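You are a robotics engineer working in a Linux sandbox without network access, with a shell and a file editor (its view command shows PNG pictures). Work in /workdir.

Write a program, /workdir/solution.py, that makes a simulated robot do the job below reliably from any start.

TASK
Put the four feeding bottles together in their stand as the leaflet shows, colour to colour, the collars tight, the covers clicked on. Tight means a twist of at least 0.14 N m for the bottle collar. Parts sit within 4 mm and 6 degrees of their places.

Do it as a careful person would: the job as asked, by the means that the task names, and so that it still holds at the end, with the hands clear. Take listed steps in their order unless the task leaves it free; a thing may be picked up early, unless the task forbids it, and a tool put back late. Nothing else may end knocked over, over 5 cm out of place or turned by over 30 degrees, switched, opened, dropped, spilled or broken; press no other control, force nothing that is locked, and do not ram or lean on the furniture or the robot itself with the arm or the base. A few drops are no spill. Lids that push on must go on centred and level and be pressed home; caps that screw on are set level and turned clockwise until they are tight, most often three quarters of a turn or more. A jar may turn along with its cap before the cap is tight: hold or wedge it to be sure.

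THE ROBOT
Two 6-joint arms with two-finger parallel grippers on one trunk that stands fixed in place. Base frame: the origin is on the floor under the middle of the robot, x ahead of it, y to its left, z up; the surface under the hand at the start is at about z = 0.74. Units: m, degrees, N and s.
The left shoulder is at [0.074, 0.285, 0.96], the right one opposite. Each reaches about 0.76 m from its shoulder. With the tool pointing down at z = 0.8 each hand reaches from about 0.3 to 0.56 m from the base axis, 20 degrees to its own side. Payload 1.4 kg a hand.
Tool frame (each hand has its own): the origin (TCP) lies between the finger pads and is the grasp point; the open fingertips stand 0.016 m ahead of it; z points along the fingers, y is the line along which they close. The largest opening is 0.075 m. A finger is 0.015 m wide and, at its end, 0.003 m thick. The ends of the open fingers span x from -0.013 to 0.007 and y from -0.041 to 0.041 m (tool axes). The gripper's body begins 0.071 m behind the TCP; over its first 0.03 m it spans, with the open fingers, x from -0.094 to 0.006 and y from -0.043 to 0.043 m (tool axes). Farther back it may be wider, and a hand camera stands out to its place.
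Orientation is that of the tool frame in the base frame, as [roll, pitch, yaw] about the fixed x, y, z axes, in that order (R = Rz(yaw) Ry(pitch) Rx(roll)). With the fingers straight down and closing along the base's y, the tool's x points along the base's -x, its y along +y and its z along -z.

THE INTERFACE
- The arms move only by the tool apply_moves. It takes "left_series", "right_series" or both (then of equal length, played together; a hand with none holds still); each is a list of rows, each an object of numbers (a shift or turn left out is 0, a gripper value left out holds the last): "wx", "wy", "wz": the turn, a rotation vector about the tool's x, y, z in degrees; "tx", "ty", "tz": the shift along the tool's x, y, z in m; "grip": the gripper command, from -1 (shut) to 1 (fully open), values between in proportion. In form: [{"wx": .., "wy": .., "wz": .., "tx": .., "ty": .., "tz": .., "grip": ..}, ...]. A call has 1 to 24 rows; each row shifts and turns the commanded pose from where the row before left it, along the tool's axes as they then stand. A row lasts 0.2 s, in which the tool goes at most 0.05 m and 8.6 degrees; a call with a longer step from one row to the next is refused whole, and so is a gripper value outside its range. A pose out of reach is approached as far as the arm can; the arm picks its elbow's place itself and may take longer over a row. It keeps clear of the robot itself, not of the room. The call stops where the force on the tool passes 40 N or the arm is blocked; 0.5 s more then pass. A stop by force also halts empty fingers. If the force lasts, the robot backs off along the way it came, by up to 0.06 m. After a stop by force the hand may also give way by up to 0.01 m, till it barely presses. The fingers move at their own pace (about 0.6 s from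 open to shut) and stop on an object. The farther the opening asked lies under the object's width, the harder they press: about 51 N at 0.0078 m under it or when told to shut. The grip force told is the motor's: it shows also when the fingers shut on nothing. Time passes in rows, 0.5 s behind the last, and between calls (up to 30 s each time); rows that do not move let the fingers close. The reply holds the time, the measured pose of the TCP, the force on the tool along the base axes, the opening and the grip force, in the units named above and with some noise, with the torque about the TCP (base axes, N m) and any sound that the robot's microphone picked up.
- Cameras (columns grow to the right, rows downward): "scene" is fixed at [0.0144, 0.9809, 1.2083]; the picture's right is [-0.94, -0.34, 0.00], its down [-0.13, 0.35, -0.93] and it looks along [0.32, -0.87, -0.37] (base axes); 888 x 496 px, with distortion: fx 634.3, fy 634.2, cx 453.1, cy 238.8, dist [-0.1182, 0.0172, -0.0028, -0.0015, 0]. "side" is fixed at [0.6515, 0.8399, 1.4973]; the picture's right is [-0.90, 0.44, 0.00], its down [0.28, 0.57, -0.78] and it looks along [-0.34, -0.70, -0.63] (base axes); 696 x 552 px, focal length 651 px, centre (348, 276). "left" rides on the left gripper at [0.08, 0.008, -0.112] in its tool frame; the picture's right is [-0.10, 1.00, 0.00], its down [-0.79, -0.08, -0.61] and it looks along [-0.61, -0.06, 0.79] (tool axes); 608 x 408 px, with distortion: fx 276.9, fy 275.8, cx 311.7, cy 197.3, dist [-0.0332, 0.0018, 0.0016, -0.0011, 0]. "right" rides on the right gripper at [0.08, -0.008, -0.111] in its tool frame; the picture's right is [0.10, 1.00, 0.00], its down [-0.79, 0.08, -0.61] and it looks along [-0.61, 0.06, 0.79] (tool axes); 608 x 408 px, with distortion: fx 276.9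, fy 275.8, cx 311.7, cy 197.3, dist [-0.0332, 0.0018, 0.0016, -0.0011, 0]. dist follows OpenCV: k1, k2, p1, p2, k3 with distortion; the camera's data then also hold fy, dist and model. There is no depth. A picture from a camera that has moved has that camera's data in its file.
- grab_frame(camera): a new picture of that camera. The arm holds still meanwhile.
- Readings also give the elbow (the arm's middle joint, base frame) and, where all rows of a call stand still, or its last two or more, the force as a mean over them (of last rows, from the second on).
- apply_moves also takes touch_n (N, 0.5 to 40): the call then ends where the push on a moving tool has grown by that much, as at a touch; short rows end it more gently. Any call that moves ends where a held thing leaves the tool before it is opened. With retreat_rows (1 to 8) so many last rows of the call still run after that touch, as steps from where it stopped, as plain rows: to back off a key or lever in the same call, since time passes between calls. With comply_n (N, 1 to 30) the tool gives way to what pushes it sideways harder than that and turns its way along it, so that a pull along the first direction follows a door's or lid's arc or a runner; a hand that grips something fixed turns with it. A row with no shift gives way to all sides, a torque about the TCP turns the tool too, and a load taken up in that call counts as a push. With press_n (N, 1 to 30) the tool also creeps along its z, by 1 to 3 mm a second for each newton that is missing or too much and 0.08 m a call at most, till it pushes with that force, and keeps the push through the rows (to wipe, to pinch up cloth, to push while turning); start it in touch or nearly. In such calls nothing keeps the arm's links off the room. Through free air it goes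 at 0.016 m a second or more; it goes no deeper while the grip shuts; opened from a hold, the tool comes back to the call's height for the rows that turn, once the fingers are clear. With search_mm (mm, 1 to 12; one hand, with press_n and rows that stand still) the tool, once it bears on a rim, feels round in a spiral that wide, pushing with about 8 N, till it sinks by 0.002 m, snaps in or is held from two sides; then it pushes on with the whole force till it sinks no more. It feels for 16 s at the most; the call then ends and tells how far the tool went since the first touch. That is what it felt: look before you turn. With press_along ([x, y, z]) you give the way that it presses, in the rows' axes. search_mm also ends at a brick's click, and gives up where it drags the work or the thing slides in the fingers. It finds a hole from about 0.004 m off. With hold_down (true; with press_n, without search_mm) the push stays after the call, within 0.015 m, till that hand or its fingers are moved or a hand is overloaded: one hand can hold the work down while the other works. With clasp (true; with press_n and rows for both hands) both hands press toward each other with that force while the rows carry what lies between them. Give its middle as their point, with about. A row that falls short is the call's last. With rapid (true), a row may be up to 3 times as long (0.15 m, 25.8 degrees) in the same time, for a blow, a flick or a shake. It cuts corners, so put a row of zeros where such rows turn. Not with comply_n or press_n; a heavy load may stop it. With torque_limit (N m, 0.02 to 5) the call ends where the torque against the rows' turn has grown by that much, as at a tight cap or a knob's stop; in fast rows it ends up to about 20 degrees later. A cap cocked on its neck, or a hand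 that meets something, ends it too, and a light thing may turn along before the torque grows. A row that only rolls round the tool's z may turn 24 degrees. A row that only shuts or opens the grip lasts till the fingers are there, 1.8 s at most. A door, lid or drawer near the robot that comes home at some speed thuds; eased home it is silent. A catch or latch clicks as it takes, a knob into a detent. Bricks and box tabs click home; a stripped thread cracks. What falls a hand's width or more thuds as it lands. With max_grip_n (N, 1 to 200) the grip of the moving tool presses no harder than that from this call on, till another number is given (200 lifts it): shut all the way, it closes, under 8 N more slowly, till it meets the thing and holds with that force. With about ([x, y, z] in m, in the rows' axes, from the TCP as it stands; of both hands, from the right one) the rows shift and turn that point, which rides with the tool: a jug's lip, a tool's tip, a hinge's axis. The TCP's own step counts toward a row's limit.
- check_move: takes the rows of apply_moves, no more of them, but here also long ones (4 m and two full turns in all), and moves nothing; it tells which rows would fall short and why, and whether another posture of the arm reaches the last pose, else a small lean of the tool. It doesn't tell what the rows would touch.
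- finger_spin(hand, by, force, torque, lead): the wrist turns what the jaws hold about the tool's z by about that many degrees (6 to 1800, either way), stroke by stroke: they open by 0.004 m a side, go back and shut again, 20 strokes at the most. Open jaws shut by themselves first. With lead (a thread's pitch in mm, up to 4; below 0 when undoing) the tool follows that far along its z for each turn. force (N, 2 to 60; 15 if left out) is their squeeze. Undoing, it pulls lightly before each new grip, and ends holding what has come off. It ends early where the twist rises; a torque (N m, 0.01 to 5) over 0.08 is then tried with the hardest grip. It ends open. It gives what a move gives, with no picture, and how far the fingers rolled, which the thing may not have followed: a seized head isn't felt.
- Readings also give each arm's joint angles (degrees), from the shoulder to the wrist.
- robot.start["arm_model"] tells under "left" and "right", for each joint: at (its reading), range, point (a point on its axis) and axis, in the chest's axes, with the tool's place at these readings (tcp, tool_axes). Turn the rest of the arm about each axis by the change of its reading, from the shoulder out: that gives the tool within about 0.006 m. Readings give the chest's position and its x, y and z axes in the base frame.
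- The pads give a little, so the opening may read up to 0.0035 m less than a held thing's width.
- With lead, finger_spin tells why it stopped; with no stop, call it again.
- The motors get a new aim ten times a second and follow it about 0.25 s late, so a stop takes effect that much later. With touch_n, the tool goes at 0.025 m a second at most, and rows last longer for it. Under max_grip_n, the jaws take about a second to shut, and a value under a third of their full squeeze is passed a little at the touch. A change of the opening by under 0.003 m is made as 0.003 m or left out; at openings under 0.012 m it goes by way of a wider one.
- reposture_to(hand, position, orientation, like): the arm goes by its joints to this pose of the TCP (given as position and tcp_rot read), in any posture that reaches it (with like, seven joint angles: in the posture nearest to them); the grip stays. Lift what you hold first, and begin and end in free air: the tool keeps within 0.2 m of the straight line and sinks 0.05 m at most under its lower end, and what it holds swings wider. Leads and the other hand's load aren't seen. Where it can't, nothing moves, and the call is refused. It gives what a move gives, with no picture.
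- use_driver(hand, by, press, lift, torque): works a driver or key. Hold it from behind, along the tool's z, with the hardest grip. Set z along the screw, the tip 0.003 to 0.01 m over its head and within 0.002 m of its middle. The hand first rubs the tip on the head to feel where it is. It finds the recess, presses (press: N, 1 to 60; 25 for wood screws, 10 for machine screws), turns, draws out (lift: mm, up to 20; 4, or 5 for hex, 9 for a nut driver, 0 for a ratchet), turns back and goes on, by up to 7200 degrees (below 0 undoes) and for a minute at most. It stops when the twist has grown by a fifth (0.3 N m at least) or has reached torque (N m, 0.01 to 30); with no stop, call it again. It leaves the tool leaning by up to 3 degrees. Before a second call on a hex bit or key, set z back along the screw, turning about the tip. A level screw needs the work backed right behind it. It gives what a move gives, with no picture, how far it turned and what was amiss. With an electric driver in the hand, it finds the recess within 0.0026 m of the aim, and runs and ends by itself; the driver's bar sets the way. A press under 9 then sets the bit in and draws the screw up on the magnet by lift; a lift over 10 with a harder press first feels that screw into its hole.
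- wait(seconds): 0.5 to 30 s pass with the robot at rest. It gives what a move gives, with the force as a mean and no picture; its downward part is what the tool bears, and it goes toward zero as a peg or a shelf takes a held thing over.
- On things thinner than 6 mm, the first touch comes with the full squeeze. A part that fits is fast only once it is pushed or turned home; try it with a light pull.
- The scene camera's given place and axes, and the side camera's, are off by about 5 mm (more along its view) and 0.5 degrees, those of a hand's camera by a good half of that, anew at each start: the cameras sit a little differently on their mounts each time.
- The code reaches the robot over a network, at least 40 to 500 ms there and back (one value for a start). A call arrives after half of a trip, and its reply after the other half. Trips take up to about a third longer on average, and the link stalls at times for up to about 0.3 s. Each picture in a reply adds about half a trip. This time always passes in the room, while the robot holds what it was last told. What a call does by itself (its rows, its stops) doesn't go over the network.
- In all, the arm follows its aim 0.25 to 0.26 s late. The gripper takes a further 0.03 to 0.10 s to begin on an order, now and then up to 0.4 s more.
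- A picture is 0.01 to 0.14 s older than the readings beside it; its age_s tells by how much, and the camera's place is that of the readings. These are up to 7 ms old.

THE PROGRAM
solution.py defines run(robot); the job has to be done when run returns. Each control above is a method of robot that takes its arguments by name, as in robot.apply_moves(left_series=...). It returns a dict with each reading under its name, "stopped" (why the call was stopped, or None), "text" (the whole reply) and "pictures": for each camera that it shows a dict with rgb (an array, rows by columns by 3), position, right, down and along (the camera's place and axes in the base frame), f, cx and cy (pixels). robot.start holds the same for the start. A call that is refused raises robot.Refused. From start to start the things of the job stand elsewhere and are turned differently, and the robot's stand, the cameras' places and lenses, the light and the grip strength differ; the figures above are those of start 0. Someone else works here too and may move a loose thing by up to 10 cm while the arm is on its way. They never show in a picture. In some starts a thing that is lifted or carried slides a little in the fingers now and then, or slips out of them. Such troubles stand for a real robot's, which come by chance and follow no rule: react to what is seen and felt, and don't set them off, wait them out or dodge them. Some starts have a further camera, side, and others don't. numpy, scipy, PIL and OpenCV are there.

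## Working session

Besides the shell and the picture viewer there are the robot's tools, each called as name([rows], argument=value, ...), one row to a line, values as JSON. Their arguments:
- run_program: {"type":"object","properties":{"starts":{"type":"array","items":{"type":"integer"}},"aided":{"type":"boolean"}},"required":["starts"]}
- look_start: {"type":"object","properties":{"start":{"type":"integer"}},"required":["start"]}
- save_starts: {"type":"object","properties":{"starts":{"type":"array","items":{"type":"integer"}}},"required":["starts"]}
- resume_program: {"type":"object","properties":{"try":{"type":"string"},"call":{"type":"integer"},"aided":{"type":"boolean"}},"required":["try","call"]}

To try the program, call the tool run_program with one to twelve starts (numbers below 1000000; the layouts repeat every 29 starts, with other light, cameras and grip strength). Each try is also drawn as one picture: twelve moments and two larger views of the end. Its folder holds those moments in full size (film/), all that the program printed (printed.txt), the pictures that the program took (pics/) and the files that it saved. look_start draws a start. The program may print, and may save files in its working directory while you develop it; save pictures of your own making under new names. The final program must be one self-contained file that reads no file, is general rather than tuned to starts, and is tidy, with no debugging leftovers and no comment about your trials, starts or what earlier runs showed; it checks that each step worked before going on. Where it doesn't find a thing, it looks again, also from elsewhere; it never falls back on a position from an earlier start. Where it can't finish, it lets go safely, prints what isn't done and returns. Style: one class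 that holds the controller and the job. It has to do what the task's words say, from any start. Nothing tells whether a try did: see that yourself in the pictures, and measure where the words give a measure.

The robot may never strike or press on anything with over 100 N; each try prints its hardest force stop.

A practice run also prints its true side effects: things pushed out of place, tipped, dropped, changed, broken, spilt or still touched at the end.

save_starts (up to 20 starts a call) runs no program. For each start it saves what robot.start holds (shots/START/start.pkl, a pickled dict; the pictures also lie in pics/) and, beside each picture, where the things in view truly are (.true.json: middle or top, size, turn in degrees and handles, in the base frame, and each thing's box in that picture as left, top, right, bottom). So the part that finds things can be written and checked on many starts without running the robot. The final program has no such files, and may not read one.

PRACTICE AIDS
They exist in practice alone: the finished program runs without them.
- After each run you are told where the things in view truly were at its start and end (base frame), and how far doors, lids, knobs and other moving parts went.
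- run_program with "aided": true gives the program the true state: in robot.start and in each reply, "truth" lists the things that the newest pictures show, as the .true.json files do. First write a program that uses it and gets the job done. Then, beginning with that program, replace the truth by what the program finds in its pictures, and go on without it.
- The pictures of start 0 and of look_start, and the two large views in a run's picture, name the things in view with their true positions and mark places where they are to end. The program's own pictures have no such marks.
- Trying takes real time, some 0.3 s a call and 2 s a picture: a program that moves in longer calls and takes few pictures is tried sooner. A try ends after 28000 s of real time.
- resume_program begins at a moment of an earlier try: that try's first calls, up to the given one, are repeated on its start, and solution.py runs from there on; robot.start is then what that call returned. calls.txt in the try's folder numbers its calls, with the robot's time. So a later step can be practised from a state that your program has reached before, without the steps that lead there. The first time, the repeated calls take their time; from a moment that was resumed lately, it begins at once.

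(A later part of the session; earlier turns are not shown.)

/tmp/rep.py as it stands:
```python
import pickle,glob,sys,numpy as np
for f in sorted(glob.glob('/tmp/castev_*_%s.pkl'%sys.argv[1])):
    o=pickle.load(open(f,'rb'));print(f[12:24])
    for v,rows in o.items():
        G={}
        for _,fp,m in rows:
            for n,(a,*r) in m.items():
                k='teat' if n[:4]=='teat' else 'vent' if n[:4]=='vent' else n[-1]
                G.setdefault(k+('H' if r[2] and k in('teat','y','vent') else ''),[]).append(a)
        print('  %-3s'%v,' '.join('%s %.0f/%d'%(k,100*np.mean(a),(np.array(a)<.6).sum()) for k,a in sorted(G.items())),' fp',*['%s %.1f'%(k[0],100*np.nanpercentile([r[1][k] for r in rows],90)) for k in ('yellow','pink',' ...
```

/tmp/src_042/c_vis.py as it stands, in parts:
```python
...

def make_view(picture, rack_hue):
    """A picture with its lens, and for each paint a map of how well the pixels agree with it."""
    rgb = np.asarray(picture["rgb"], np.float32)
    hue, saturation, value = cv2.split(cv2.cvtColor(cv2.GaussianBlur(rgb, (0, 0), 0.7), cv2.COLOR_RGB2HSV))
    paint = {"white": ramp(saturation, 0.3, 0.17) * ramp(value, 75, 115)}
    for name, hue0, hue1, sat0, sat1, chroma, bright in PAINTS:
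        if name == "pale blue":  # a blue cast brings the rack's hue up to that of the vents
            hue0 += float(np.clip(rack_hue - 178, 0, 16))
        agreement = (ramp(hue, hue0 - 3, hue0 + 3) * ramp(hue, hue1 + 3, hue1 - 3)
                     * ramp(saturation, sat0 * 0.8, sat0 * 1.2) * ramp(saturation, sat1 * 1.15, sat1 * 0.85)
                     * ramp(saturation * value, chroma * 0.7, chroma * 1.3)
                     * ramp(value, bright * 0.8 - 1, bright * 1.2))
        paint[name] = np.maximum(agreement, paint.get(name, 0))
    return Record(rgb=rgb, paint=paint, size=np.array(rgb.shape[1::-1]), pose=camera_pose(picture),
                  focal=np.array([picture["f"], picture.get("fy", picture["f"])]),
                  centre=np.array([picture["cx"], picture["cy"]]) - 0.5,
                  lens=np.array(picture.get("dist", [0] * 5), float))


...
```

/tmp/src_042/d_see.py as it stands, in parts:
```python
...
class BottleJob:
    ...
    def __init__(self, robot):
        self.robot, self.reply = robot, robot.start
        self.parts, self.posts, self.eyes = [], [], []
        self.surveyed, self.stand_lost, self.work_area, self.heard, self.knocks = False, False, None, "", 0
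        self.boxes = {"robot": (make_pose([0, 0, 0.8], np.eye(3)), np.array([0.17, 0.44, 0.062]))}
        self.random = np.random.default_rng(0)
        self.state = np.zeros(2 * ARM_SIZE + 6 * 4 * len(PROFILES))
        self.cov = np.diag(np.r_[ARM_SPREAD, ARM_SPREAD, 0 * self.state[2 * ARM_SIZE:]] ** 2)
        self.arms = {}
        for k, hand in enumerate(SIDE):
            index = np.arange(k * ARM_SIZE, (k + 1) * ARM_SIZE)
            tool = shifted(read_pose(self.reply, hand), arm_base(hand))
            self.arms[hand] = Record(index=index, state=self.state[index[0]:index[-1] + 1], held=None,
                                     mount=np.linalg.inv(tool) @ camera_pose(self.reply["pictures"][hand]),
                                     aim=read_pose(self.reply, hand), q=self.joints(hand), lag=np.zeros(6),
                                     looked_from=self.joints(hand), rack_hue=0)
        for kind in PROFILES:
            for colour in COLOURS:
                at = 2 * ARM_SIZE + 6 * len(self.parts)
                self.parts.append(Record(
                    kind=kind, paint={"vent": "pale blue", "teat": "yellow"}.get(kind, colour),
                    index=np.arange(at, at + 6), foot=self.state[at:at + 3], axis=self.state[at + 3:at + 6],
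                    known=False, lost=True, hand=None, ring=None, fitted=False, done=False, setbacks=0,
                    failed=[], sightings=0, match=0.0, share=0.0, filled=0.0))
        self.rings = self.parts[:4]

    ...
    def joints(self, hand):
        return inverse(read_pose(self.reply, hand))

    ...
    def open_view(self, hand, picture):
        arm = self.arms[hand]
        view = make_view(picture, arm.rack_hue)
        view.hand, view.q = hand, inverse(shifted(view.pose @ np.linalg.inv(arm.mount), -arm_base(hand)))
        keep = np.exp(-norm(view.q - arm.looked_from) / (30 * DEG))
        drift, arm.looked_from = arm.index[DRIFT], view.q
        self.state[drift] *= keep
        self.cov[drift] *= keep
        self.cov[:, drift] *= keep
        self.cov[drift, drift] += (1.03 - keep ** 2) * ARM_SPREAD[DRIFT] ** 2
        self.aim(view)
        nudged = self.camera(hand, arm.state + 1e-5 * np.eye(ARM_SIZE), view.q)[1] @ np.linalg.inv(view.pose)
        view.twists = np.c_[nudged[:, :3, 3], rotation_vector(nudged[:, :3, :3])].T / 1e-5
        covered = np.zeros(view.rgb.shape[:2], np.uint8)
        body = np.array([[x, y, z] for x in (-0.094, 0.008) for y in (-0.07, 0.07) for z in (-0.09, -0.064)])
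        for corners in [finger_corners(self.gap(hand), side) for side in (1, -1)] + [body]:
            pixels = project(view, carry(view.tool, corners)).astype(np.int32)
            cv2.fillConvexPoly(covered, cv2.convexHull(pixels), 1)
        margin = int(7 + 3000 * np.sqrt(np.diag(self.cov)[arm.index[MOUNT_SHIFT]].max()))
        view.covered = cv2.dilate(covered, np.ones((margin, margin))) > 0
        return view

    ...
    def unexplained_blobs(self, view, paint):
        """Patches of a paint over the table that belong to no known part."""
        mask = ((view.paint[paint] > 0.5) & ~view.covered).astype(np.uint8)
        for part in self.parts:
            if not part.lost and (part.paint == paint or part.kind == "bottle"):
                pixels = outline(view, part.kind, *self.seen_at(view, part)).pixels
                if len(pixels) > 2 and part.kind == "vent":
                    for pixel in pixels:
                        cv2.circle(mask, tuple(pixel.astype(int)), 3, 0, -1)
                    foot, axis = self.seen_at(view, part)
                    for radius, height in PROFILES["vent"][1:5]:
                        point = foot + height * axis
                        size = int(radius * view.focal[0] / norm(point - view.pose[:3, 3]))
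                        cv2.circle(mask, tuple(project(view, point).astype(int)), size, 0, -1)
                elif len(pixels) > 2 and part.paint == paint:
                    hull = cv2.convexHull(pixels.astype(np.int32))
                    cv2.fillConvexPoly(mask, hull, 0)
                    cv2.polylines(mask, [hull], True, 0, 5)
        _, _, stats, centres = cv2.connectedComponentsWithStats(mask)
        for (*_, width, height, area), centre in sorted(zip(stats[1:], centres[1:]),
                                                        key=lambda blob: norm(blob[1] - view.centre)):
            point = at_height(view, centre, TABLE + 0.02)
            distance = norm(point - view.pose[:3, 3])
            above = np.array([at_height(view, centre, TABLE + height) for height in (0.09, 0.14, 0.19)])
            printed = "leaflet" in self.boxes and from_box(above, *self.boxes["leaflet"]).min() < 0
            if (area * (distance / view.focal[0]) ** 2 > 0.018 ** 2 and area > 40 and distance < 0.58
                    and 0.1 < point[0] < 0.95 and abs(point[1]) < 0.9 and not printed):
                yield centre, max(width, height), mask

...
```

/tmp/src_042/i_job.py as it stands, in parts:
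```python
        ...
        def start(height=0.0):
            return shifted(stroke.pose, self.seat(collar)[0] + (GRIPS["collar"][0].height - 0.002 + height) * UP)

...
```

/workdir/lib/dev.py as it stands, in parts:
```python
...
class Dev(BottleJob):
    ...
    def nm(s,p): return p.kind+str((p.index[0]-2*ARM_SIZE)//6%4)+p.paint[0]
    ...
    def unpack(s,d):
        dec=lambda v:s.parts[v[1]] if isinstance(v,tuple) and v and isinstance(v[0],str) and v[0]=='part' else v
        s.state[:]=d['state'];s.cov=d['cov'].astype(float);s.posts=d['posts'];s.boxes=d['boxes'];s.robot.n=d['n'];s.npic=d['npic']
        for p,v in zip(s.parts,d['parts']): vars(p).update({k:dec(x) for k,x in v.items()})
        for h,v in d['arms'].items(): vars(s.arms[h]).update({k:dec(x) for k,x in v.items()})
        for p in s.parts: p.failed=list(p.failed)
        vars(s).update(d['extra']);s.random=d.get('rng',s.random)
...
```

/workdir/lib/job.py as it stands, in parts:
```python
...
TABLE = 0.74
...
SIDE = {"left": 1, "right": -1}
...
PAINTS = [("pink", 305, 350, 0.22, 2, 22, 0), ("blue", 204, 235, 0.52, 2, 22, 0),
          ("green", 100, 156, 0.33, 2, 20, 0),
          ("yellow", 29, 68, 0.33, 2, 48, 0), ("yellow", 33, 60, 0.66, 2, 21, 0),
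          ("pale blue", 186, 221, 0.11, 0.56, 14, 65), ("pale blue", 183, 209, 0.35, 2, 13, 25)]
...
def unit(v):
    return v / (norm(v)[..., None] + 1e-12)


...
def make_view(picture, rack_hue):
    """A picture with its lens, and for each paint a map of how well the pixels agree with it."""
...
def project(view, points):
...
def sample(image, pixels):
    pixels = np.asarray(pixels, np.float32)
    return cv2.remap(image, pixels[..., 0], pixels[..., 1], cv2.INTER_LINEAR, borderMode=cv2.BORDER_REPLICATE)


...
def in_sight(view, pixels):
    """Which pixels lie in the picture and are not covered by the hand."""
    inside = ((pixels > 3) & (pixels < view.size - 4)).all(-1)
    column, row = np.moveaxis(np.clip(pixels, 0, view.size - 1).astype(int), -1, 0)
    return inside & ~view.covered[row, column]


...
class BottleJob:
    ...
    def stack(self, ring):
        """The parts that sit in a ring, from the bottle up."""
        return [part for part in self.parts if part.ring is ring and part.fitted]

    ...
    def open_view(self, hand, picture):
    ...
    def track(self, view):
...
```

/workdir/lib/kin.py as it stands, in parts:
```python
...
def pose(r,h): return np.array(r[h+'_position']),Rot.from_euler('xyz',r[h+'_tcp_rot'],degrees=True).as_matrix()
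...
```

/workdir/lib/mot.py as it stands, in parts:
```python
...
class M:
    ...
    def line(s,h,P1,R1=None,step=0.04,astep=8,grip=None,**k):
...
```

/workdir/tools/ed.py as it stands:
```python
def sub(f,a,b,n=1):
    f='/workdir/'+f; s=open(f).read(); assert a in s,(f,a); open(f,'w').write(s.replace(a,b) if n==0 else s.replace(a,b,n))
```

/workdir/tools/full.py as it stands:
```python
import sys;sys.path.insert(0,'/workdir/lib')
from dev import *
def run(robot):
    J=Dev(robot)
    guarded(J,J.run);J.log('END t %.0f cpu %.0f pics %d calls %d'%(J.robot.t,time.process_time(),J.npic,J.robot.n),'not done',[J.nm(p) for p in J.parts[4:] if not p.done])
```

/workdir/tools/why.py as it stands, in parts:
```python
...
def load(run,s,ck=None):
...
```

```bash
cd /workdir; nproc; cat > /tmp/t2.py <<'E'
import pickle,numpy as np,cv2,os,glob,sys
from multiprocessing import Pool
sys.path.insert(0,'/workdir/lib')
cv2.setNumThreads(1)
C=pickle.load(open('/tmp/cast.pkl','rb'))
def hsv(a): return cv2.split(cv2.cvtColor(cv2.GaussianBlur(np.asarray(a,np.float32),(0,0),.7),cv2.COLOR_RGB2HSV))
def one(k):
    d,cam=k;s=d.split('start')[1]
    a=pickle.load(open(f'shots/{s}/start.pkl','rb'))['pictures'][cam]['rgb']
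    h,S,V=hsv(a);br=(h>10)&(h<45)
    m=br&(S>=np.percentile(S[br],70))
    st=np.median(h[m]),np.median(S[m])
    fr=[];H=[]
    for f in sorted(glob.glob(f'runs/{d}/d/*.pkl'))[::4]:
        p=pickle.load(open(f,'rb'))
        if p['cam']!=cam: continue
        h,S,V=hsv(p['pic']['rgb']);m=(S>.66)&(S*V>21)&(S*V<48)&(h>10)&(h<60)
        H.append(np.histogram(h[m],np.arange(10,61))[0]/h.size)
    H=np.array(H);c=np.cumsum(H[:,::-1],1)[:,::-1]
    return st,'%s %s start hue %.1f sat %.2f | mode %d | %% above 31,33,35,37,39 (mean): %s'%(s,cam,*st,10+H.sum(0).argmax(),np.round(100*c[:,[21,23,25,27,29]].mean(0),2))
ks={}
for d,cam in sorted(C):
    s=d.split('start')[1]
    if os.path.exists(f'shots/{s}/start.pkl'): ks[s,cam]=d,cam
with Pool(4) as P:
    for st,t in sorted(P.map(one,list(ks.values()))): print(t)
E
timeout 560 python3 /tmp/t2.py
```

```text
2
99 right start hue 19.0 sat 0.44 | mode 26 | % above 31,33,35,37,39 (mean): [0.07 0.05 0.04 0.03 0.02]
5 left start hue 19.5 sat 0.43 | mode 23 | % above 31,33,35,37,39 (mean): [0.01 0.01 0.01 0.   0.  ]
5 right start hue 20.1 sat 0.45 | mode 33 | % above 31,33,35,37,39 (mean): [0.02 0.02 0.01 0.   0.  ]
99 left start hue 20.2 sat 0.50 | mode 25 | % above 31,33,35,37,39 (mean): [0.15 0.11 0.08 0.06 0.04]
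8 left start hue 22.3 sat 0.55 | mode 24 | % above 31,33,35,37,39 (mean): [0.12 0.09 0.05 0.03 0.02]
98 right start hue 22.5 sat 0.39 | mode 36 | % above 31,33,35,37,39 (mean): [0.09 0.08 0.07 0.05 0.03]
17 right start hue 22.6 sat 0.30 | mode 36 | % above 31,33,35,37,39 (mean): [0. 0. 0. 0. 0.]
8 right start hue 22.7 sat 0.51 | mode 23 | % above 31,33,35,37,39 (mean): [0.07 0.05 0.02 0.01 0.  ]
87 right start hue 23.2 sat 0.59 | mode 24 | % above 31,33,35,37,39 (mean): [0.19 0.17 0.13 0.09 0.05]
21 right start hue 23.8 sat 0.40 | mode 34 | % above 31,33,35,37,39 (mean): [0.06 0.05 0.03 0.01 0.  ]
113 right start hue 24.0 sat 0.63 | mode 23 | % above 31,33,35,37,39 (mean): [0.09 0.05 0.03 0.01 0.01]
94 right start hue 24.1 sat 0.40 | mode 28 | % above 31,33,35,37,39 (mean): [0.15 0.07 0.04 0.02 0.01]
16 right start hue 24.1 sat 0.45 | mode 31 | % above 31,33,35,37,39 (mean): [0.14 0.07 0.02 0.   0.  ]
24 left start hue 24.3 sat 0.54 | mode 26 | % above 31,33,35,37,39 (mean): [0.07 0.04 0.02 0.02 0.01]
21 left start hue 24.5 sat 0.39 | mode 28 | % above 31,33,35,37,39 (mean): [0.07 0.05 0.03 0.02 0.01]
7 left start hue 24.6 sat 0.45 | mode 28 | % above 31,33,35,37,39 (mean): [0.06 0.04 0.02 0.01 0.01]
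94 left start hue 24.6 sat 0.44 | mode 28 | % above 31,33,35,37,39 (mean): [0.1  0.07 0.05 0.03 0.02]
87 left start hue 24.6 sat 0.57 | mode 27 | % above 31,33,35,37,39 (mean): [0.2  0.12 0.07 0.05 0.03]
113 left start hue 24.7 sat 0.58 | mode 26 | % above 31,33,35,37,39 (mean): [0.22 0.07 0.04 0.03 0.01]
25 left start hue 24.9 sat 0.57 | mode 25 | % above 31,33,35,37,39 (mean): [0.26 0.08 0.02 0.02 0.01]
16 left start hue 24.9 sat 0.50 | mode 32 | % above 31,33,35,37,39 (mean): [0.42 0.27 0.15 0.08 0.06]
22 left start hue 25.0 sat 0.52 | mode 27 | % above 31,33,35,37,39 (mean): [1.1  0.48 0.12 0.06 0.03]
17 left start hue 25.3 sat 0.37 | mode 28 | % above 31,33,35,37,39 (mean): [0.17 0.09 0.05 0.03 0.02]
25 right start hue 25.4 sat 0.56 | mode 26 | % above 31,33,35,37,39 (mean): [0.07 0.05 0.03 0.02 0.02]
28 right start hue 25.4 sat 0.60 | mode 27 | % above 31,33,35,37,39 (mean): [0.17 0.07 0.02 0.01 0.01]
11 left start hue 25.5 sat 0.53 | mode 28 | % above 31,33,35,37,39 (mean): [0.55 0.1  0.03 0.02 0.01]
7 right start hue 25.5 sat 0.48 | mode 29 | % above 31,33,35,37,39 (mean): [0.07 0.06 0.05 0.03 0.01]
15 right start hue 25.6 sat 0.58 | mode 26 | % above 31,33,35,37,39 (mean): [0.33 0.24 0.2  0.2  0.18]
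2 left start hue 25.7 sat 0.56 | mode 27 | % above 31,33,35,37,39 (mean): [0.31 0.11 0.05 0.03 0.02]
93 right start hue 25.8 sat 0.61 | mode 28 | % above 31,33,35,37,39 (mean): [0.55 0.19 0.08 0.05 0.03]
0 right start hue 25.8 sat 0.57 | mode 27 | % above 31,33,35,37,39 (mean): [0.45 0.22 0.07 0.02 0.01]
24 right start hue 26.0 sat 0.52 | mode 28 | % above 31,33,35,37,39 (mean): [0.14 0.1  0.07 0.04 0.01]
26 left start hue 26.0 sat 0.58 | mode 27 | % above 31,33,35,37,39 (mean): [0.48 0.11 0.03 0.02 0.01]
13 left start hue 26.2 sat 0.63 | mode 28 | % above 31,33,35,37,39 (mean): [1.11 0.29 0.1  0.06 0.04]
20 left start hue 26.2 sat 0.53 | mode 28 | % above 31,33,35,37,39 (mean): [0.69 0.33 0.07 0.02 0.02]
13 right start hue 26.3 sat 0.65 | mode 26 | % above 31,33,35,37,39 (mean): [0.34 0.17 0.14 0.12 0.1 ]
112 right start hue 26.3 sat 0.56 | mode 28 | % above 31,33,35,37,39 (mean): [0.64 0.21 0.1  0.07 0.05]
18 left start hue 26.3 sat 0.45 | mode 28 | % above 31,33,35,37,39 (mean): [0.06 0.02 0.01 0.   0.  ]
124 left start hue 26.5 sat 0.56 | mode 27 | % above 31,33,35,37,39 (mean): [0.78 0.25 0.08 0.04 0.02]
103 right start hue 26.5 sat 0.63 | mode 27 | % above 31,33,35,37,39 (mean): [0.76 0.24 0.11 0.07 0.05]
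1 right start hue 26.6 sat 0.52 | mode 28 | % above 31,33,35,37,39 (mean): [0.3  0.17 0.11 0.07 0.04]
20 right start hue 26.7 sat 0.56 | mode 32 | % above 31,33,35,37,39 (mean): [0.52 0.28 0.08 0.01 0.01]
98 left start hue 26.7 sat 0.36 | mode 31 | % above 31,33,35,37,39 (mean): [0.11 0.09 0.07 0.06 0.06]
28 left start hue 26.7 sat 0.55 | mode 29 | % above 31,33,35,37,39 (mean): [0.67 0.32 0.11 0.03 0.02]
2 right start hue 26.8 sat 0.48 | mode 28 | % above 31,33,35,37,39 (mean): [0.21 0.14 0.09 0.04 0.01]
0 left start hue 26.8 sat 0.58 | mode 28 | % above 31,33,35,37,39 (mean): [1.   0.52 0.25 0.14 0.06]
23 right start hue 26.8 sat 0.61 | mode 27 | % above 31,33,35,37,39 (mean): [0.18 0.09 0.04 0.03 0.02]
88 right start hue 27.0 sat 0.59 | mode 29 | % above 31,33,35,37,39 (mean): [1.42 0.37 0.14 0.07 0.05]
89 left start hue 27.0 sat 0.60 | mode 28 | % above 31,33,35,37,39 (mean): [1.73 0.37 0.1  0.06 0.03]
9 right start hue 27.2 sat 0.55 | mode 28 | % above 31,33,35,37,39 (mean): [0.43 0.24 0.15 0.08 0.03]
124 right start hue 27.3 sat 0.54 | mode 28 | % above 31,33,35,37,39 (mean): [0.43 0.26 0.19 0.14 0.08]
1 left start hue 27.4 sat 0.50 | mode 29 | % above 31,33,35,37,39 (mean): [0.45 0.27 0.18 0.1  0.03]
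15 left start hue 27.7 sat 0.53 | mode 29 | % above 31,33,35,37,39 (mean): [1.3  0.67 0.34 0.15 0.05]
89 right start hue 27.7 sat 0.59 | mode 28 | % above 31,33,35,37,39 (mean): [0.68 0.21 0.07 0.04 0.03]
4 left start hue 27.7 sat 0.63 | mode 29 | % above 31,33,35,37,39 (mean): [3.53 0.74 0.1  0.04 0.03]
12 right start hue 27.7 sat 0.60 | mode 29 | % above 31,33,35,37,39 (mean): [0.5  0.18 0.08 0.03 0.01]
3 left start hue 27.7 sat 0.65 | mode 29 | % above 31,33,35,37,39 (mean): [2.36 0.49 0.06 0.03 0.02]
6 right start hue 27.8 sat 0.65 | mode 29 | % above 31,33,35,37,39 (mean): [0.84 0.15 0.05 0.03 0.02]
23 left start hue 27.8 sat 0.61 | mode 28 | % above 31,33,35,37,39 (mean): [1.71 0.32 0.11 0.06 0.04]
10 right start hue 28.1 sat 0.57 | mode 29 | % above 31,33,35,37,39 (mean): [0.43 0.2  0.08 0.03 0.02]
88 left start hue 28.5 sat 0.59 | mode 30 | % above 31,33,35,37,39 (mean): [3.05 1.39 0.4  0.07 0.02]
12 left start hue 28.5 sat 0.58 | mode 30 | % above 31,33,35,37,39 (mean): [2.16 0.89 0.37 0.13 0.04]
103 left start hue 28.6 sat 0.70 | mode 29 | % above 31,33,35,37,39 (mean): [2.3  0.78 0.25 0.08 0.03]
9 left start hue 28.7 sat 0.61 | mode 29 | % above 31,33,35,37,39 (mean): [1.35 0.37 0.1  0.03 0.02]
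54 right start hue 28.9 sat 0.62 | mode 30 | % above 31,33,35,37,39 (mean): [3.46 1.09 0.39 0.21 0.14]
112 left start hue 29.0 sat 0.57 | mode 30 | % above 31,33,35,37,39 (mean): [3.08 1.33 0.47 0.15 0.05]
19 right start hue 29.2 sat 0.59 | mode 30 | % above 31,33,35,37,39 (mean): [1.73 0.74 0.33 0.12 0.05]
54 left start hue 29.2 sat 0.59 | mode 31 | % above 31,33,35,37,39 (mean): [5.33 2.62 1.   0.4  0.17]
22 right start hue 29.4 sat 0.43 | mode 35 | % above 31,33,35,37,39 (mean): [1.76 1.39 0.94 0.48 0.18]
14 right start hue 29.4 sat 0.52 | mode 36 | % above 31,33,35,37,39 (mean): [0.65 0.52 0.33 0.1  0.01]
14 left start hue 29.5 sat 0.53 | mode 31 | % above 31,33,35,37,39 (mean): [3.18 1.84 0.93 0.47 0.22]
93 left start hue 29.6 sat 0.57 | mode 30 | % above 31,33,35,37,39 (mean): [0.93 0.44 0.19 0.09 0.05]
18 right start hue 29.8 sat 0.46 | mode 34 | % above 31,33,35,37,39 (mean): [0.41 0.3  0.18 0.07 0.03]
70 right start hue 29.8 sat 0.67 | mode 30 | % above 31,33,35,37,39 (mean): [3.78 1.21 0.37 0.19 0.13]
11 right start hue 30.1 sat 0.45 | mode 32 | % above 31,33,35,37,39 (mean): [0.71 0.48 0.26 0.15 0.09]
26 right start hue 30.2 sat 0.56 | mode 30 | % above 31,33,35,37,39 (mean): [0.5  0.35 0.22 0.11 0.05]
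3 right start hue 30.6 sat 0.60 | mode 31 | % above 31,33,35,37,39 (mean): [2.2  0.67 0.15 0.06 0.03]
27 left start hue 30.6 sat 0.66 | mode 30 | % above 31,33,35,37,39 (mean): [6.61 1.9  0.41 0.1  0.05]
6 left start hue 30.6 sat 0.65 | mode 31 | % above 31,33,35,37,39 (mean): [5.65 1.89 0.33 0.06 0.03]
19 left start hue 30.8 sat 0.58 | mode 31 | % above 31,33,35,37,39 (mean): [2.86 1.18 0.43 0.14 0.04]
109 left start hue 30.8 sat 0.65 | mode 32 | % above 31,33,35,37,39 (mean): [9.02 4.29 0.96 0.22 0.06]
4 right start hue 30.8 sat 0.59 | mode 32 | % above 31,33,35,37,39 (mean): [2.89 1.36 0.33 0.14 0.1 ]
109 right start hue 31.2 sat 0.65 | mode 32 | % above 31,33,35,37,39 (mean): [10.55  3.71  0.66  0.26  0.17]
27 right start hue 31.2 sat 0.62 | mode 31 | % above 31,33,35,37,39 (mean): [2.17 0.92 0.39 0.12 0.04]
70 left start hue 31.3 sat 0.66 | mode 31 | % above 31,33,35,37,39 (mean): [6.13 2.91 0.96 0.3  0.09]
114 left start hue 31.8 sat 0.71 | mode 31 | % above 31,33,35,37,39 (mean): [10.42  4.4   1.04  0.23  0.1 ]
114 right start hue 31.8 sat 0.62 | mode 33 | % above 31,33,35,37,39 (mean): [9.42 6.07 1.81 0.39 0.14]
10 left start hue 34.0 sat 0.45 | mode 37 | % above 31,33,35,37,39 (mean): [0.83 0.76 0.66 0.51 0.33]
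```

```bash
cd /workdir; cat > tools/castev2.py <<'E'
"""castev2.py variant runs... : how well the parts match in the logged pictures"""
import sys;sys.path.insert(0,'/workdir/tools')
from why import *
import job
cv2.setNumThreads(1)
P0=list(job.PAINTS)
grid=np.stack(np.meshgrid(np.arange(.22,.62,.01),np.arange(-.55,.55,.01),TABLE,indexing='ij'),-1)[:,:,0]
def starthue(s,cam):
    a=pickle.load(open(f'/workdir/shots/{s}/start.pkl','rb'))['pictures'][cam]['rgb']
    h,S,V=cv2.split(cv2.cvtColor(cv2.GaussianBlur(np.asarray(a,np.float32),(0,0),.7),cv2.COLOR_RGB2HSV));br=(h>10)&(h<45)
    return float(np.median(h[br&(S>=np.percentile(S[br],70))]))
def variant(name,h):
    job.PAINTS[:]=P0;w=float(np.clip(h-26,0,7))
    if name in 'DEF': job.PAINTS[4]=('yellow',33+w,*P0[4][2:])
    if name=='E': job.PAINTS[3]=('yellow',29+w,*P0[3][2:])
    if name=='F': job.PAINTS[3]=('yellow',29+1.5*w,*P0[3][2:])
for d in sys.argv[2:]:
    run,s=d.split('_start');J=load(run,int(s));H={c:starthue(s,c) for c in SIDE}
    out={v:[] for v in sys.argv[1].split(',')}
    for f in sorted(glob.glob(f'/workdir/runs/{d}/d/*.pkl'))[10::2]:
        p=pickle.load(open(f,'rb'))
        if not p['job']: continue
        for v in out:
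            variant(v,H[p['cam']]);J.unpack(p['job']);J.reply=p['r']
            view=J.open_view(p['cam'],p['pic']);J.track(view)
            px=project(view,grid);ok=in_sight(view,px)&(unit(grid-view.pose[:3,3])@view.pose[:3,2]>.5)
            fp={k:float((sample(m,px)[ok]>.5).mean()) if ok.sum()>200 else np.nan for k,m in view.paint.items()}
            out[v].append((f[-7:-4],fp,{J.nm(q):(q.match,q.share,q.shown,bool(q.hand)) for q in J.parts if q.known and q.shown>25 and q.share>.4}))
    pickle.dump(out,open(f'/tmp/castev_{d}_{sys.argv[1]}.pkl','wb'));print(d,flush=True)
E
for s in 114 109 70 54 27 14 4 6 19 10; do ls -d runs/*_start$s | while read d; do [ -d $d/d ] && echo $d $(ls $d/d | wc -l); done | tail -1; done
```

```text
runs/043_start114 560
runs/040_start109 420
runs/029_start70 486
runs/033_start54 170
runs/027_start27 50
runs/025_start14 122
runs/026_start4 0
runs/023_start6 48
runs/027_start19 48
runs/025_start10 202
```

```bash
cd /workdir; (timeout 570 python3 tools/castev2.py A,D,E,F 043_start114 033_start54 025_start14 2>&1 | tail -5) & (timeout 570 python3 tools/castev2.py A,D,E,F 040_start109 029_start70 025_start10 2>&1 | tail -5); wait; python3 /tmp/rep.py A,D,E,F
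```

```text
                              ~~~~^^^^^^^^^^^^
  File "/workdir/tools/why.py", line 8, in load
    f=f'/workdir/runs/{run}_start{s}/ck_{ck}.pkl' if ck else sorted(glob.glob(f'/workdir/runs/{run}_start{s}/ck_*.pkl'),key=os.path.getmtime)[0]
                                                             ~~~~~~~~~~~~~~~~~~~~~~~~~~~~~~~~~~~~~~~~~~~~~~~~~~~~~~~~~~~~~~~~~~~~~~~~~~~~~~~~^^^
IndexError: list index out of range
040_start109
029_start70
025_start10
025_start10_
  A   b 95/0 g 97/0 p 94/0 teat 87/2 teatH 84/0 vent 86/0 ventH 93/0 y 90/0  fp y 11.5 p 8.3 p 11.4
  D   b 95/0 g 97/0 p 94/0 teat 89/1 teatH 86/0 vent 86/0 ventH 93/0 y 93/0  fp y 11.2 p 8.3 p 11.4
  E   b 95/0 g 97/0 p 94/0 teat 90/1 teatH 86/0 vent 86/0 ventH 93/0 y 94/0  fp y 11.2 p 8.3 p 11.4
  F   b 95/0 g 97/0 p 94/0 teat 86/3 teatH 88/0 vent 86/0 ventH 93/0 y 94/0  fp y 11.2 p 8.3 p 11.4
029_start70_
  A   b 80/9 g 87/5 p 87/4 teat 77/12 teatH 80/0 vent 88/0 ventH 87/0 y 81/7 yH 94/0  fp y 15.2 p 13.3 p 3.2
  D   b 80/9 g 87/6 p 87/4 teat 77/13 teatH 81/0 vent 88/0 ventH 87/0 y 88/3 yH 94/0  fp y 14.2 p 13.4 p 3.2
  E   b 80/10 g 87/6 p 87/4 teat 77/15 teatH 80/0 vent 88/0 ventH 87/0 y 89/2 yH 95/0  fp y 12.0 p 13.4 p 3.2
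  F   b 80/8 g 87/5 p 87/4 teat 58/53 teatH 81/0 vent 88/0 ventH 87/0 y 91/3 yH 94/0  fp y 11.4 p 13.4 p 3.2
040_start109
  A   b 87/5 g 88/5 p 89/3 teat 86/6 teatH 82/0 vent 82/2 ventH 72/1 y 78/17 yH 83/0  fp y 22.7 p 8.9 p 5.3
  D   b 87/5 g 88/5 p 89/3 teat 89/3 teatH 83/0 vent 82/2 ventH 72/1 y 92/2 yH 77/1  fp y 19.2 p 8.9 p 5.3
  E   b 87/5 g 88/5 p 89/3 teat 87/4 teatH 83/0 vent 82/2 ventH 72/1 y 92/2 yH 73/2  fp y 18.7 p 8.9 p 5.3
  F   b 87/5 g 88/5 p 89/3 teat 73/22 teatH 82/0 vent 82/2 ventH 72/1 y 92/0 yH 74/1  fp y 15.1 p 9.0 p 5.3
043_start114
  A   b 87/11 g 92/1 p 92/1 teat 85/8 teatH 88/0 vent 84/6 ventH 88/0 y 72/23 yH 97/0  fp y 17.6 p 8.1 p 3.3
  D   b 87/11 g 92/1 p 92/1 teat 91/3 teatH 86/0 vent 84/6 ventH 88/0 y 85/8 yH 97/0  fp y 12.0 p 8.2 p 3.3
  E   b 87/11 g 92/1 p 92/1 teat 91/3 teatH 87/0 vent 84/6 ventH 88/0 y 86/8 yH 97/0  fp y 10.5 p 8.2 p 3.3
  F   b 87/11 g 92/1 p 92/1 teat 54/77 teatH 85/0 vent 84/5 ventH 88/0 y 86/9 yH 97/0  fp y 8.4 p 8.2 p 3.1
```

```bash
cd /workdir; cat > /tmp/t3.py <<'E'
import sys;sys.path.insert(0,'/workdir/lib')
import pickle,numpy as np,cv2
from job import *
ims=[]
for s in (114,3,17):
    st=pickle.load(open(f'shots/{s}/start.pkl','rb'))
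    g=np.stack(np.meshgrid(np.arange(1.3,-.1,-.004),np.arange(1.3,-1.3,-.004),TABLE,indexing='ij'),-1)[:,:,0]
    row=[]
    for cam in ('scene','side'):
        if cam not in st['pictures']: row.append(0*row[0]);continue
        v=make_view(st['pictures'][cam],0);px=project(v,g);im=sample(v.rgb,px).astype(np.uint8)
        im[~((px>0)&(px<v.size)).all(-1)]=0
        im=np.ascontiguousarray(im[...,::-1])
        for y in (-.9,-.7,.7,.9): cv2.line(im,(int((1.3-y)/.004),0),(int((1.3-y)/.004),350),(0,255,255),1)
        cv2.line(im,(0,int((1.3-.95)/.004)),(650,int((1.3-.95)/.004)),(0,255,255),1)
        row.append(im)
    ims.append(np.hstack(row))
cv2.imwrite('v/a.jpg',np.vstack(ims))
E
python3 /tmp/t3.py; grep -n -i "found\|lost\|phantom" runs/043_start114/log.txt | head -40
```

```text
54:  look 25 #54 right colp97 colb86 colg100 covp95 covb82 covy88 covg97 FOUND:cover2y[ 650. -338.  740.]
92:  look 42 #92 right teay72 colg100 covy16 LOST:cover2y[ 649. -337.  740.]
94:  look 43 #94 right botp75 venp98 teay80 coly75 colg100 covy69 FOUND:collar2y[860. -87. 759.] FOUND:cover2y[ 649. -337.  740.]
126:  look 55 #124 right rinp97 rinb90 riny81 ring100 venp100 teay80 teay88 teay93 colp93 colg100 covp77 covy13 LOST:cover2y[ 649. -336.  740.]
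132:  look 57 #130 right riny91 ring98 venp100 teay95 colp98 colb96 covp97 covy75 covg81 FOUND:cover2y[ 649. -336.  740.]
152:  look 64 #150 right coly81 covp96 covy58 FOUND:collar2y[ 317. -944.  768.]
154:  look 65 #152 right coly0 LOST:collar2y[ 317. -944.  768.]
218:  look 82 #207 right colp93 coly82 covp100 covg27 FOUND:collar2y[ 454. -835.  798.]
220:  look 83 #209 right coly0 LOST:collar2y[ 454. -835.  798.]
224:  look 85 #213 right coly78 FOUND:collar2y[ 380. -831.  767.]
226:  look 86 #215 right coly0 LOST:collar2y[ 380. -831.  767.]
238:  look 92 #227 right rinb75 riny85 ring93 venp100 teay87 colg100 covy21 LOST:cover2y[ 649. -336.  740.]
243:  look 94 #232 left riny80 ring98 venp100 venp82 teay80 teay57 colb91 colg100 covp81 covb89 covy93 covg94 FOUND:cover2y[ 649. -336.  740.]
321:  look 119 #301 right coly78 FOUND:collar2y[ 380. -831.  768.]
354:  look 125 #328 left riny100 ring100 boty65 venp92 venp60 teay67 teay27 colb50 colg100 covp100 covb96 covy91 covg93 LOST:teat3y[550. -40. 740.]
360:  look 126 #331 right riny98 ring93 boty78 venp100 venp76 venp59 teay72 teay87 teay78 FOUND:teat3y[550. -40. 740.]
639:  look 174 #541 right riny100 ring61 botg73 venp92 teay79 teay91 colp97 colb69 colg100 covb94 covy21 covg94 LOST:cover2y[ 649. -336.  740.]
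644:  look 175 #543 right colg100 covy64 FOUND:cover2y[ 649. -336.  740.]
912:  look 210 #760 right colg100 covy11 LOST:cover2y[ 649. -335.  740.]
1011:  look 220 #845 right rinp100 rinb100 riny92 ring74 botb85 boty69 botg79 venp0 teay88 teay91 teay74 colb86 colg93 covy70 FOUND:cover2y[ 649. -335.  740.]
1023:  look 222 #851 right coly0 LOST:collar2y[ 381. -831.  768.]
1031:  look 223 #856 right coly84 FOUND:collar2y[ 541. -911.  743.]
1033:  look 224 #858 right coly72 FOUND:collar2y[ 545. -912.  741.]
1041:  look 228 #866 right coly72 covp100 FOUND:collar2y[ 682. -791.  780.]
1069:  look 240 #894 left rinb100 riny100 ring100 botp100 botb91 boty86 botg96 teay100 teay68 teay61 teay69 colp75 colb65 coly94 colg82 FOUND:collar2y[ 465. -205.  740.]
1170:  look 265 #982 left coly80 covb84 covg93 FOUND:collar2y[ 288. -446.  787.]
1257:  look 278 #1054 right rinp88 rinb95 riny93 ring71 botp86 botb85 boty63 botg62 teay69 colp100 colb100 covp85 covb69 covy11 covg51 LOST:cover2y[ 650. -333.  740.]
```

View /workdir/v/a.jpg

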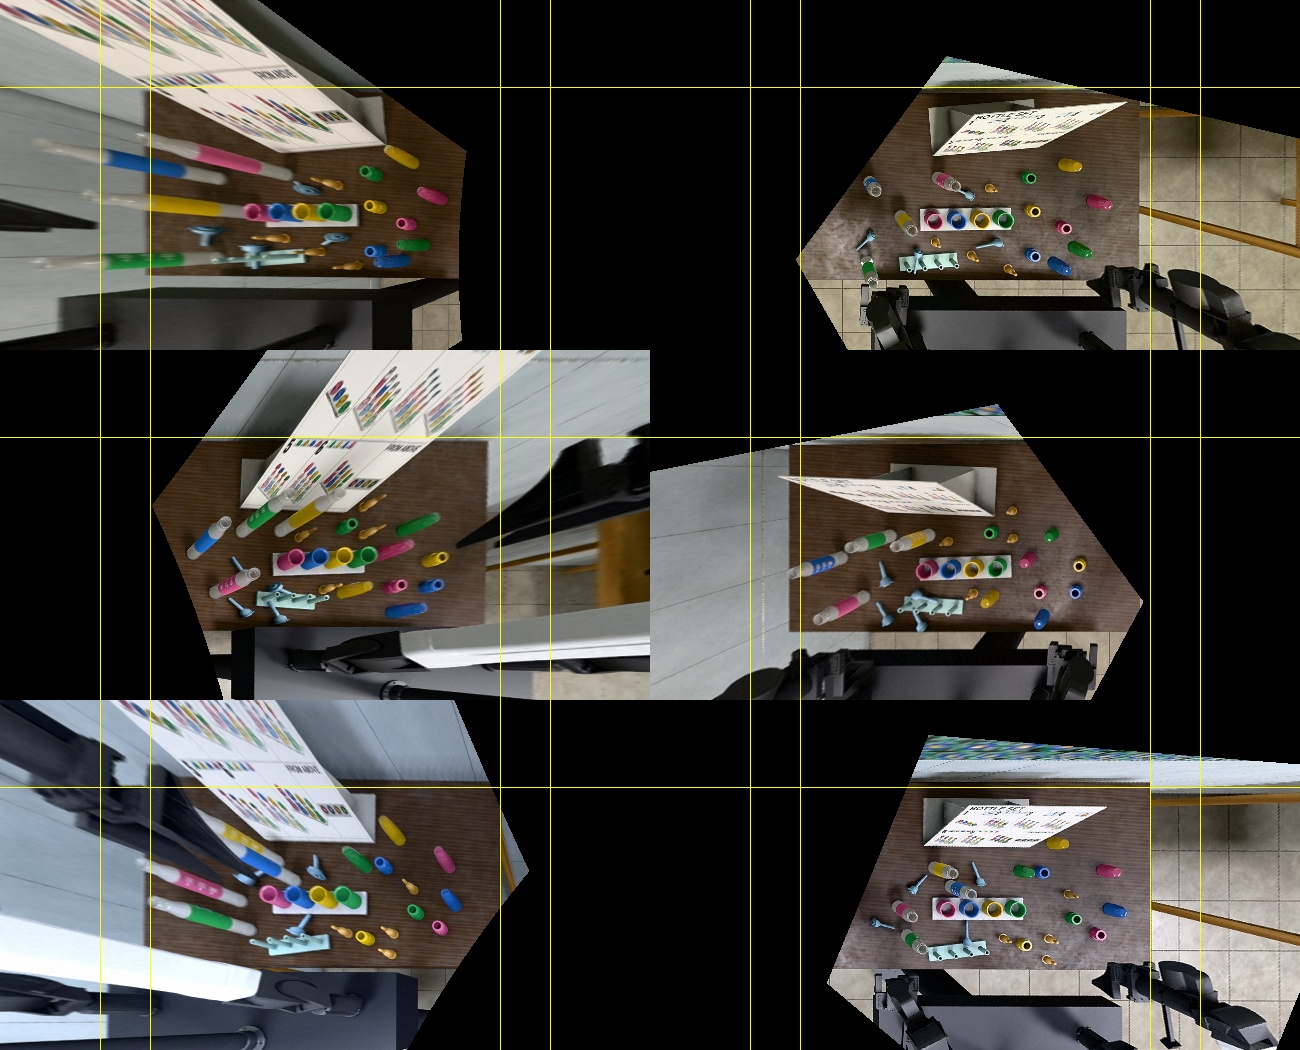

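```bash
cd /workdir; cat > /tmp/e1.py <<'E'
import sys;sys.path.insert(0,'/workdir/tools')
from ed import sub
sub('src/c_vis.py','''def make_view(picture, rack_hue):
    """A picture with its lens, and for each paint a map of how well the pixels agree with it."""
    rgb = np.asarray(picture["rgb"], np.float32)
    hue, saturation, value = cv2.split(cv2.cvtColor(cv2.GaussianBlur(rgb, (0, 0), 0.7), cv2.COLOR_RGB2HSV))
''','''def hsv_planes(rgb):
    return cv2.split(cv2.cvtColor(cv2.GaussianBlur(np.asarray(rgb, np.float32), (0, 0), 0.7), cv2.COLOR_RGB2HSV))


def wood_hue(picture):
    """The hue that a camera gives the table where it does not mirror the room."""
    hue, saturation, _ = hsv_planes(picture["rgb"])
    wood = (hue > 10) & (hue < 45)
    return np.median(hue[wood & (saturation >= np.percentile(saturation[wood], 70))]) if wood.any() else 0


def make_view(picture, rack_hue, table_hue):
    """A picture with its lens, and for each paint a map of how well the pixels agree with it."""
    rgb = np.asarray(picture["rgb"], np.float32)
    hue, saturation, value = hsv_planes(rgb)
''')
sub('src/c_vis.py','''            hue0 += float(np.clip(rack_hue - 178, 0, 16))
''','''            hue0 += float(np.clip(rack_hue - 178, 0, 16))
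        elif name == "yellow" and sat0 > 0.5:  # a warm cast brings the table's up to that of yellow in the shade
            hue0 += float(np.clip(table_hue - 26, 0, 7))
''')
sub('src/d_see.py','''                                     looked_from=self.joints(hand), rack_hue=0)''','''                                     looked_from=self.joints(hand), rack_hue=0,
                                     table_hue=wood_hue(self.reply["pictures"][hand]))''')
sub('src/d_see.py','make_view(picture, arm.rack_hue)','make_view(picture, arm.rack_hue, arm.table_hue)')
sub('src/d_see.py','abs(point[1]) < 0.9 and','abs(point[1]) < 0.76 and')
E
python3 /tmp/e1.py; tools/build.sh; diff lib/job.py /tmp/solution_042.py; awk 'length>120' lib/job.py; grep -n "make_view\|rack_hue" lib/dev.py tools/*.py | head; sed -n 1,200p lib/dev.py | grep -n "def pack\|def unpack" -A12 | head -50
```

```text
346,357c346
< def hsv_planes(rgb):
<     return cv2.split(cv2.cvtColor(cv2.GaussianBlur(np.asarray(rgb, np.float32), (0, 0), 0.7), cv2.COLOR_RGB2HSV))
< 
< 
< def wood_hue(picture):
<     """The hue that a camera gives the table where it does not mirror the room."""
<     hue, saturation, _ = hsv_planes(picture["rgb"])
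<     wood = (hue > 10) & (hue < 45)
<     return np.median(hue[wood & (saturation >= np.percentile(saturation[wood], 70))]) if wood.any() else 0
< 
< 
< def make_view(picture, rack_hue, table_hue):
---
> def make_view(picture, rack_hue):
360c349
<     hue, saturation, value = hsv_planes(rgb)
---
>     hue, saturation, value = cv2.split(cv2.cvtColor(cv2.GaussianBlur(rgb, (0, 0), 0.7), cv2.COLOR_RGB2HSV))
365,366d353
<         elif name == "yellow" and sat0 > 0.5:  # a warm cast brings the table's up to that of yellow in the shade
<             hue0 += float(np.clip(table_hue - 26, 0, 7))
556,557c543
<                                      looked_from=self.joints(hand), rack_hue=0,
<                                      table_hue=wood_hue(self.reply["pictures"][hand]))
---
>                                      looked_from=self.joints(hand), rack_hue=0)
632c618
<         view = make_view(picture, arm.rack_hue, arm.table_hue)
---
>         view = make_view(picture, arm.rack_hue)
824c810
<                     and 0.1 < point[0] < 0.95 and abs(point[1]) < 0.76 and not printed):
---
>                     and 0.1 < point[0] < 0.95 and abs(point[1]) < 0.9 and not printed):
tools/castev.py:6:CAST=pickle.load(open('/tmp/cast.pkl','rb'));orig=job.make_view;P0=list(job.PAINTS)
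tools/castev.py:16:    job.make_view=lambda pic,rh:orig({**pic,'rgb':np.maximum(pic['rgb']+np.float32(off),0)},rh)
tools/castev.py:26:                for a in J.arms.values(): a.rack_hue=min(getattr(a,'rack_hue',0),getattr(J,'x',180))
tools/ev.py:13:        print(a,p.foot*1e3,p.axis,'m%.2f s%.2f'%(p.match,p.share),'rack hue',J.arms[d['cam']].rack_hue);ims+=edge_im(J,v,p,int(os.environ.get('K',3)),int(os.environ.get('H',70)))
tools/fix.py:24:    t=time.process_time();J,V=replay(sys.argv[1],s);t1=time.process_time();J.find_fixtures(V);print('   hue',[a.rack_hue for a in J.arms.values()],'cpu %.1f %.1f'%(t1-t,time.process_time()-t1))
82:    def pack(s):
83-        ix=lambda p:None if p is None else [q is p for q in s.parts].index(True)
84-        enc=lambda v:('part',ix(v)) if any(v is q for q in s.parts) else v
85-        return dict(state=s.state.copy(),cov=s.cov.astype(np.float32),parts=[{k:enc(v) for k,v in vars(p).items() if k not in('foot','axis')} for p in s.parts],
86-            arms={h:{k:enc(v) for k,v in vars(a).items() if k!='state'} for h,a in s.arms.items()},posts=s.posts,boxes=s.boxes,n=s.robot.n,npic=s.npic,
87-            extra={k:getattr(s,k) for k in getattr(s,'EXTRA',()) if hasattr(s,k)})
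88:    def unpack(s,d):
89-        dec=lambda v:s.parts[v[1]] if isinstance(v,tuple) and v and isinstance(v[0],str) and v[0]=='part' else v
90-        s.state[:]=d['state'];s.cov=d['cov'].astype(float);s.posts=d['posts'];s.boxes=d['boxes'];s.robot.n=d['n'];s.npic=d['npic']
91-        for p,v in zip(s.parts,d['parts']): vars(p).update({k:dec(x) for k,x in v.items()})
92-        for h,v in d['arms'].items(): vars(s.arms[h]).update({k:dec(x) for k,x in v.items()})
93-        for p in s.parts: p.failed=list(p.failed)
94-        vars(s).update(d['extra']);s.random=d.get('rng',s.random)
95-    def save(s,name):
96-        d=s.pack();d['cov']=s.cov.copy();d['rng']=s.random;pickle.dump(d,open('ck_%s.pkl'%name,'wb'));s.log('CHECKPOINT',name,s.robot.n)
97-    def get(s,kind,paint=None,near=None):
98-        c=[p for p in s.parts if p.kind==kind and p.known and paint in(None,p.paint)]
99-        return c[0] if near is None else min(c,key=lambda p:norm((p.foot+p.axis*PROFILES[kind][-1,1]/2)[:2]-near))
100-def guarded(J,f):
```

```bash
cd /workdir; cp tools/full.py solution.py; df -h /workdir | tail -1
```

```text
/dev/vda        252G   22G   61G  27% /
```

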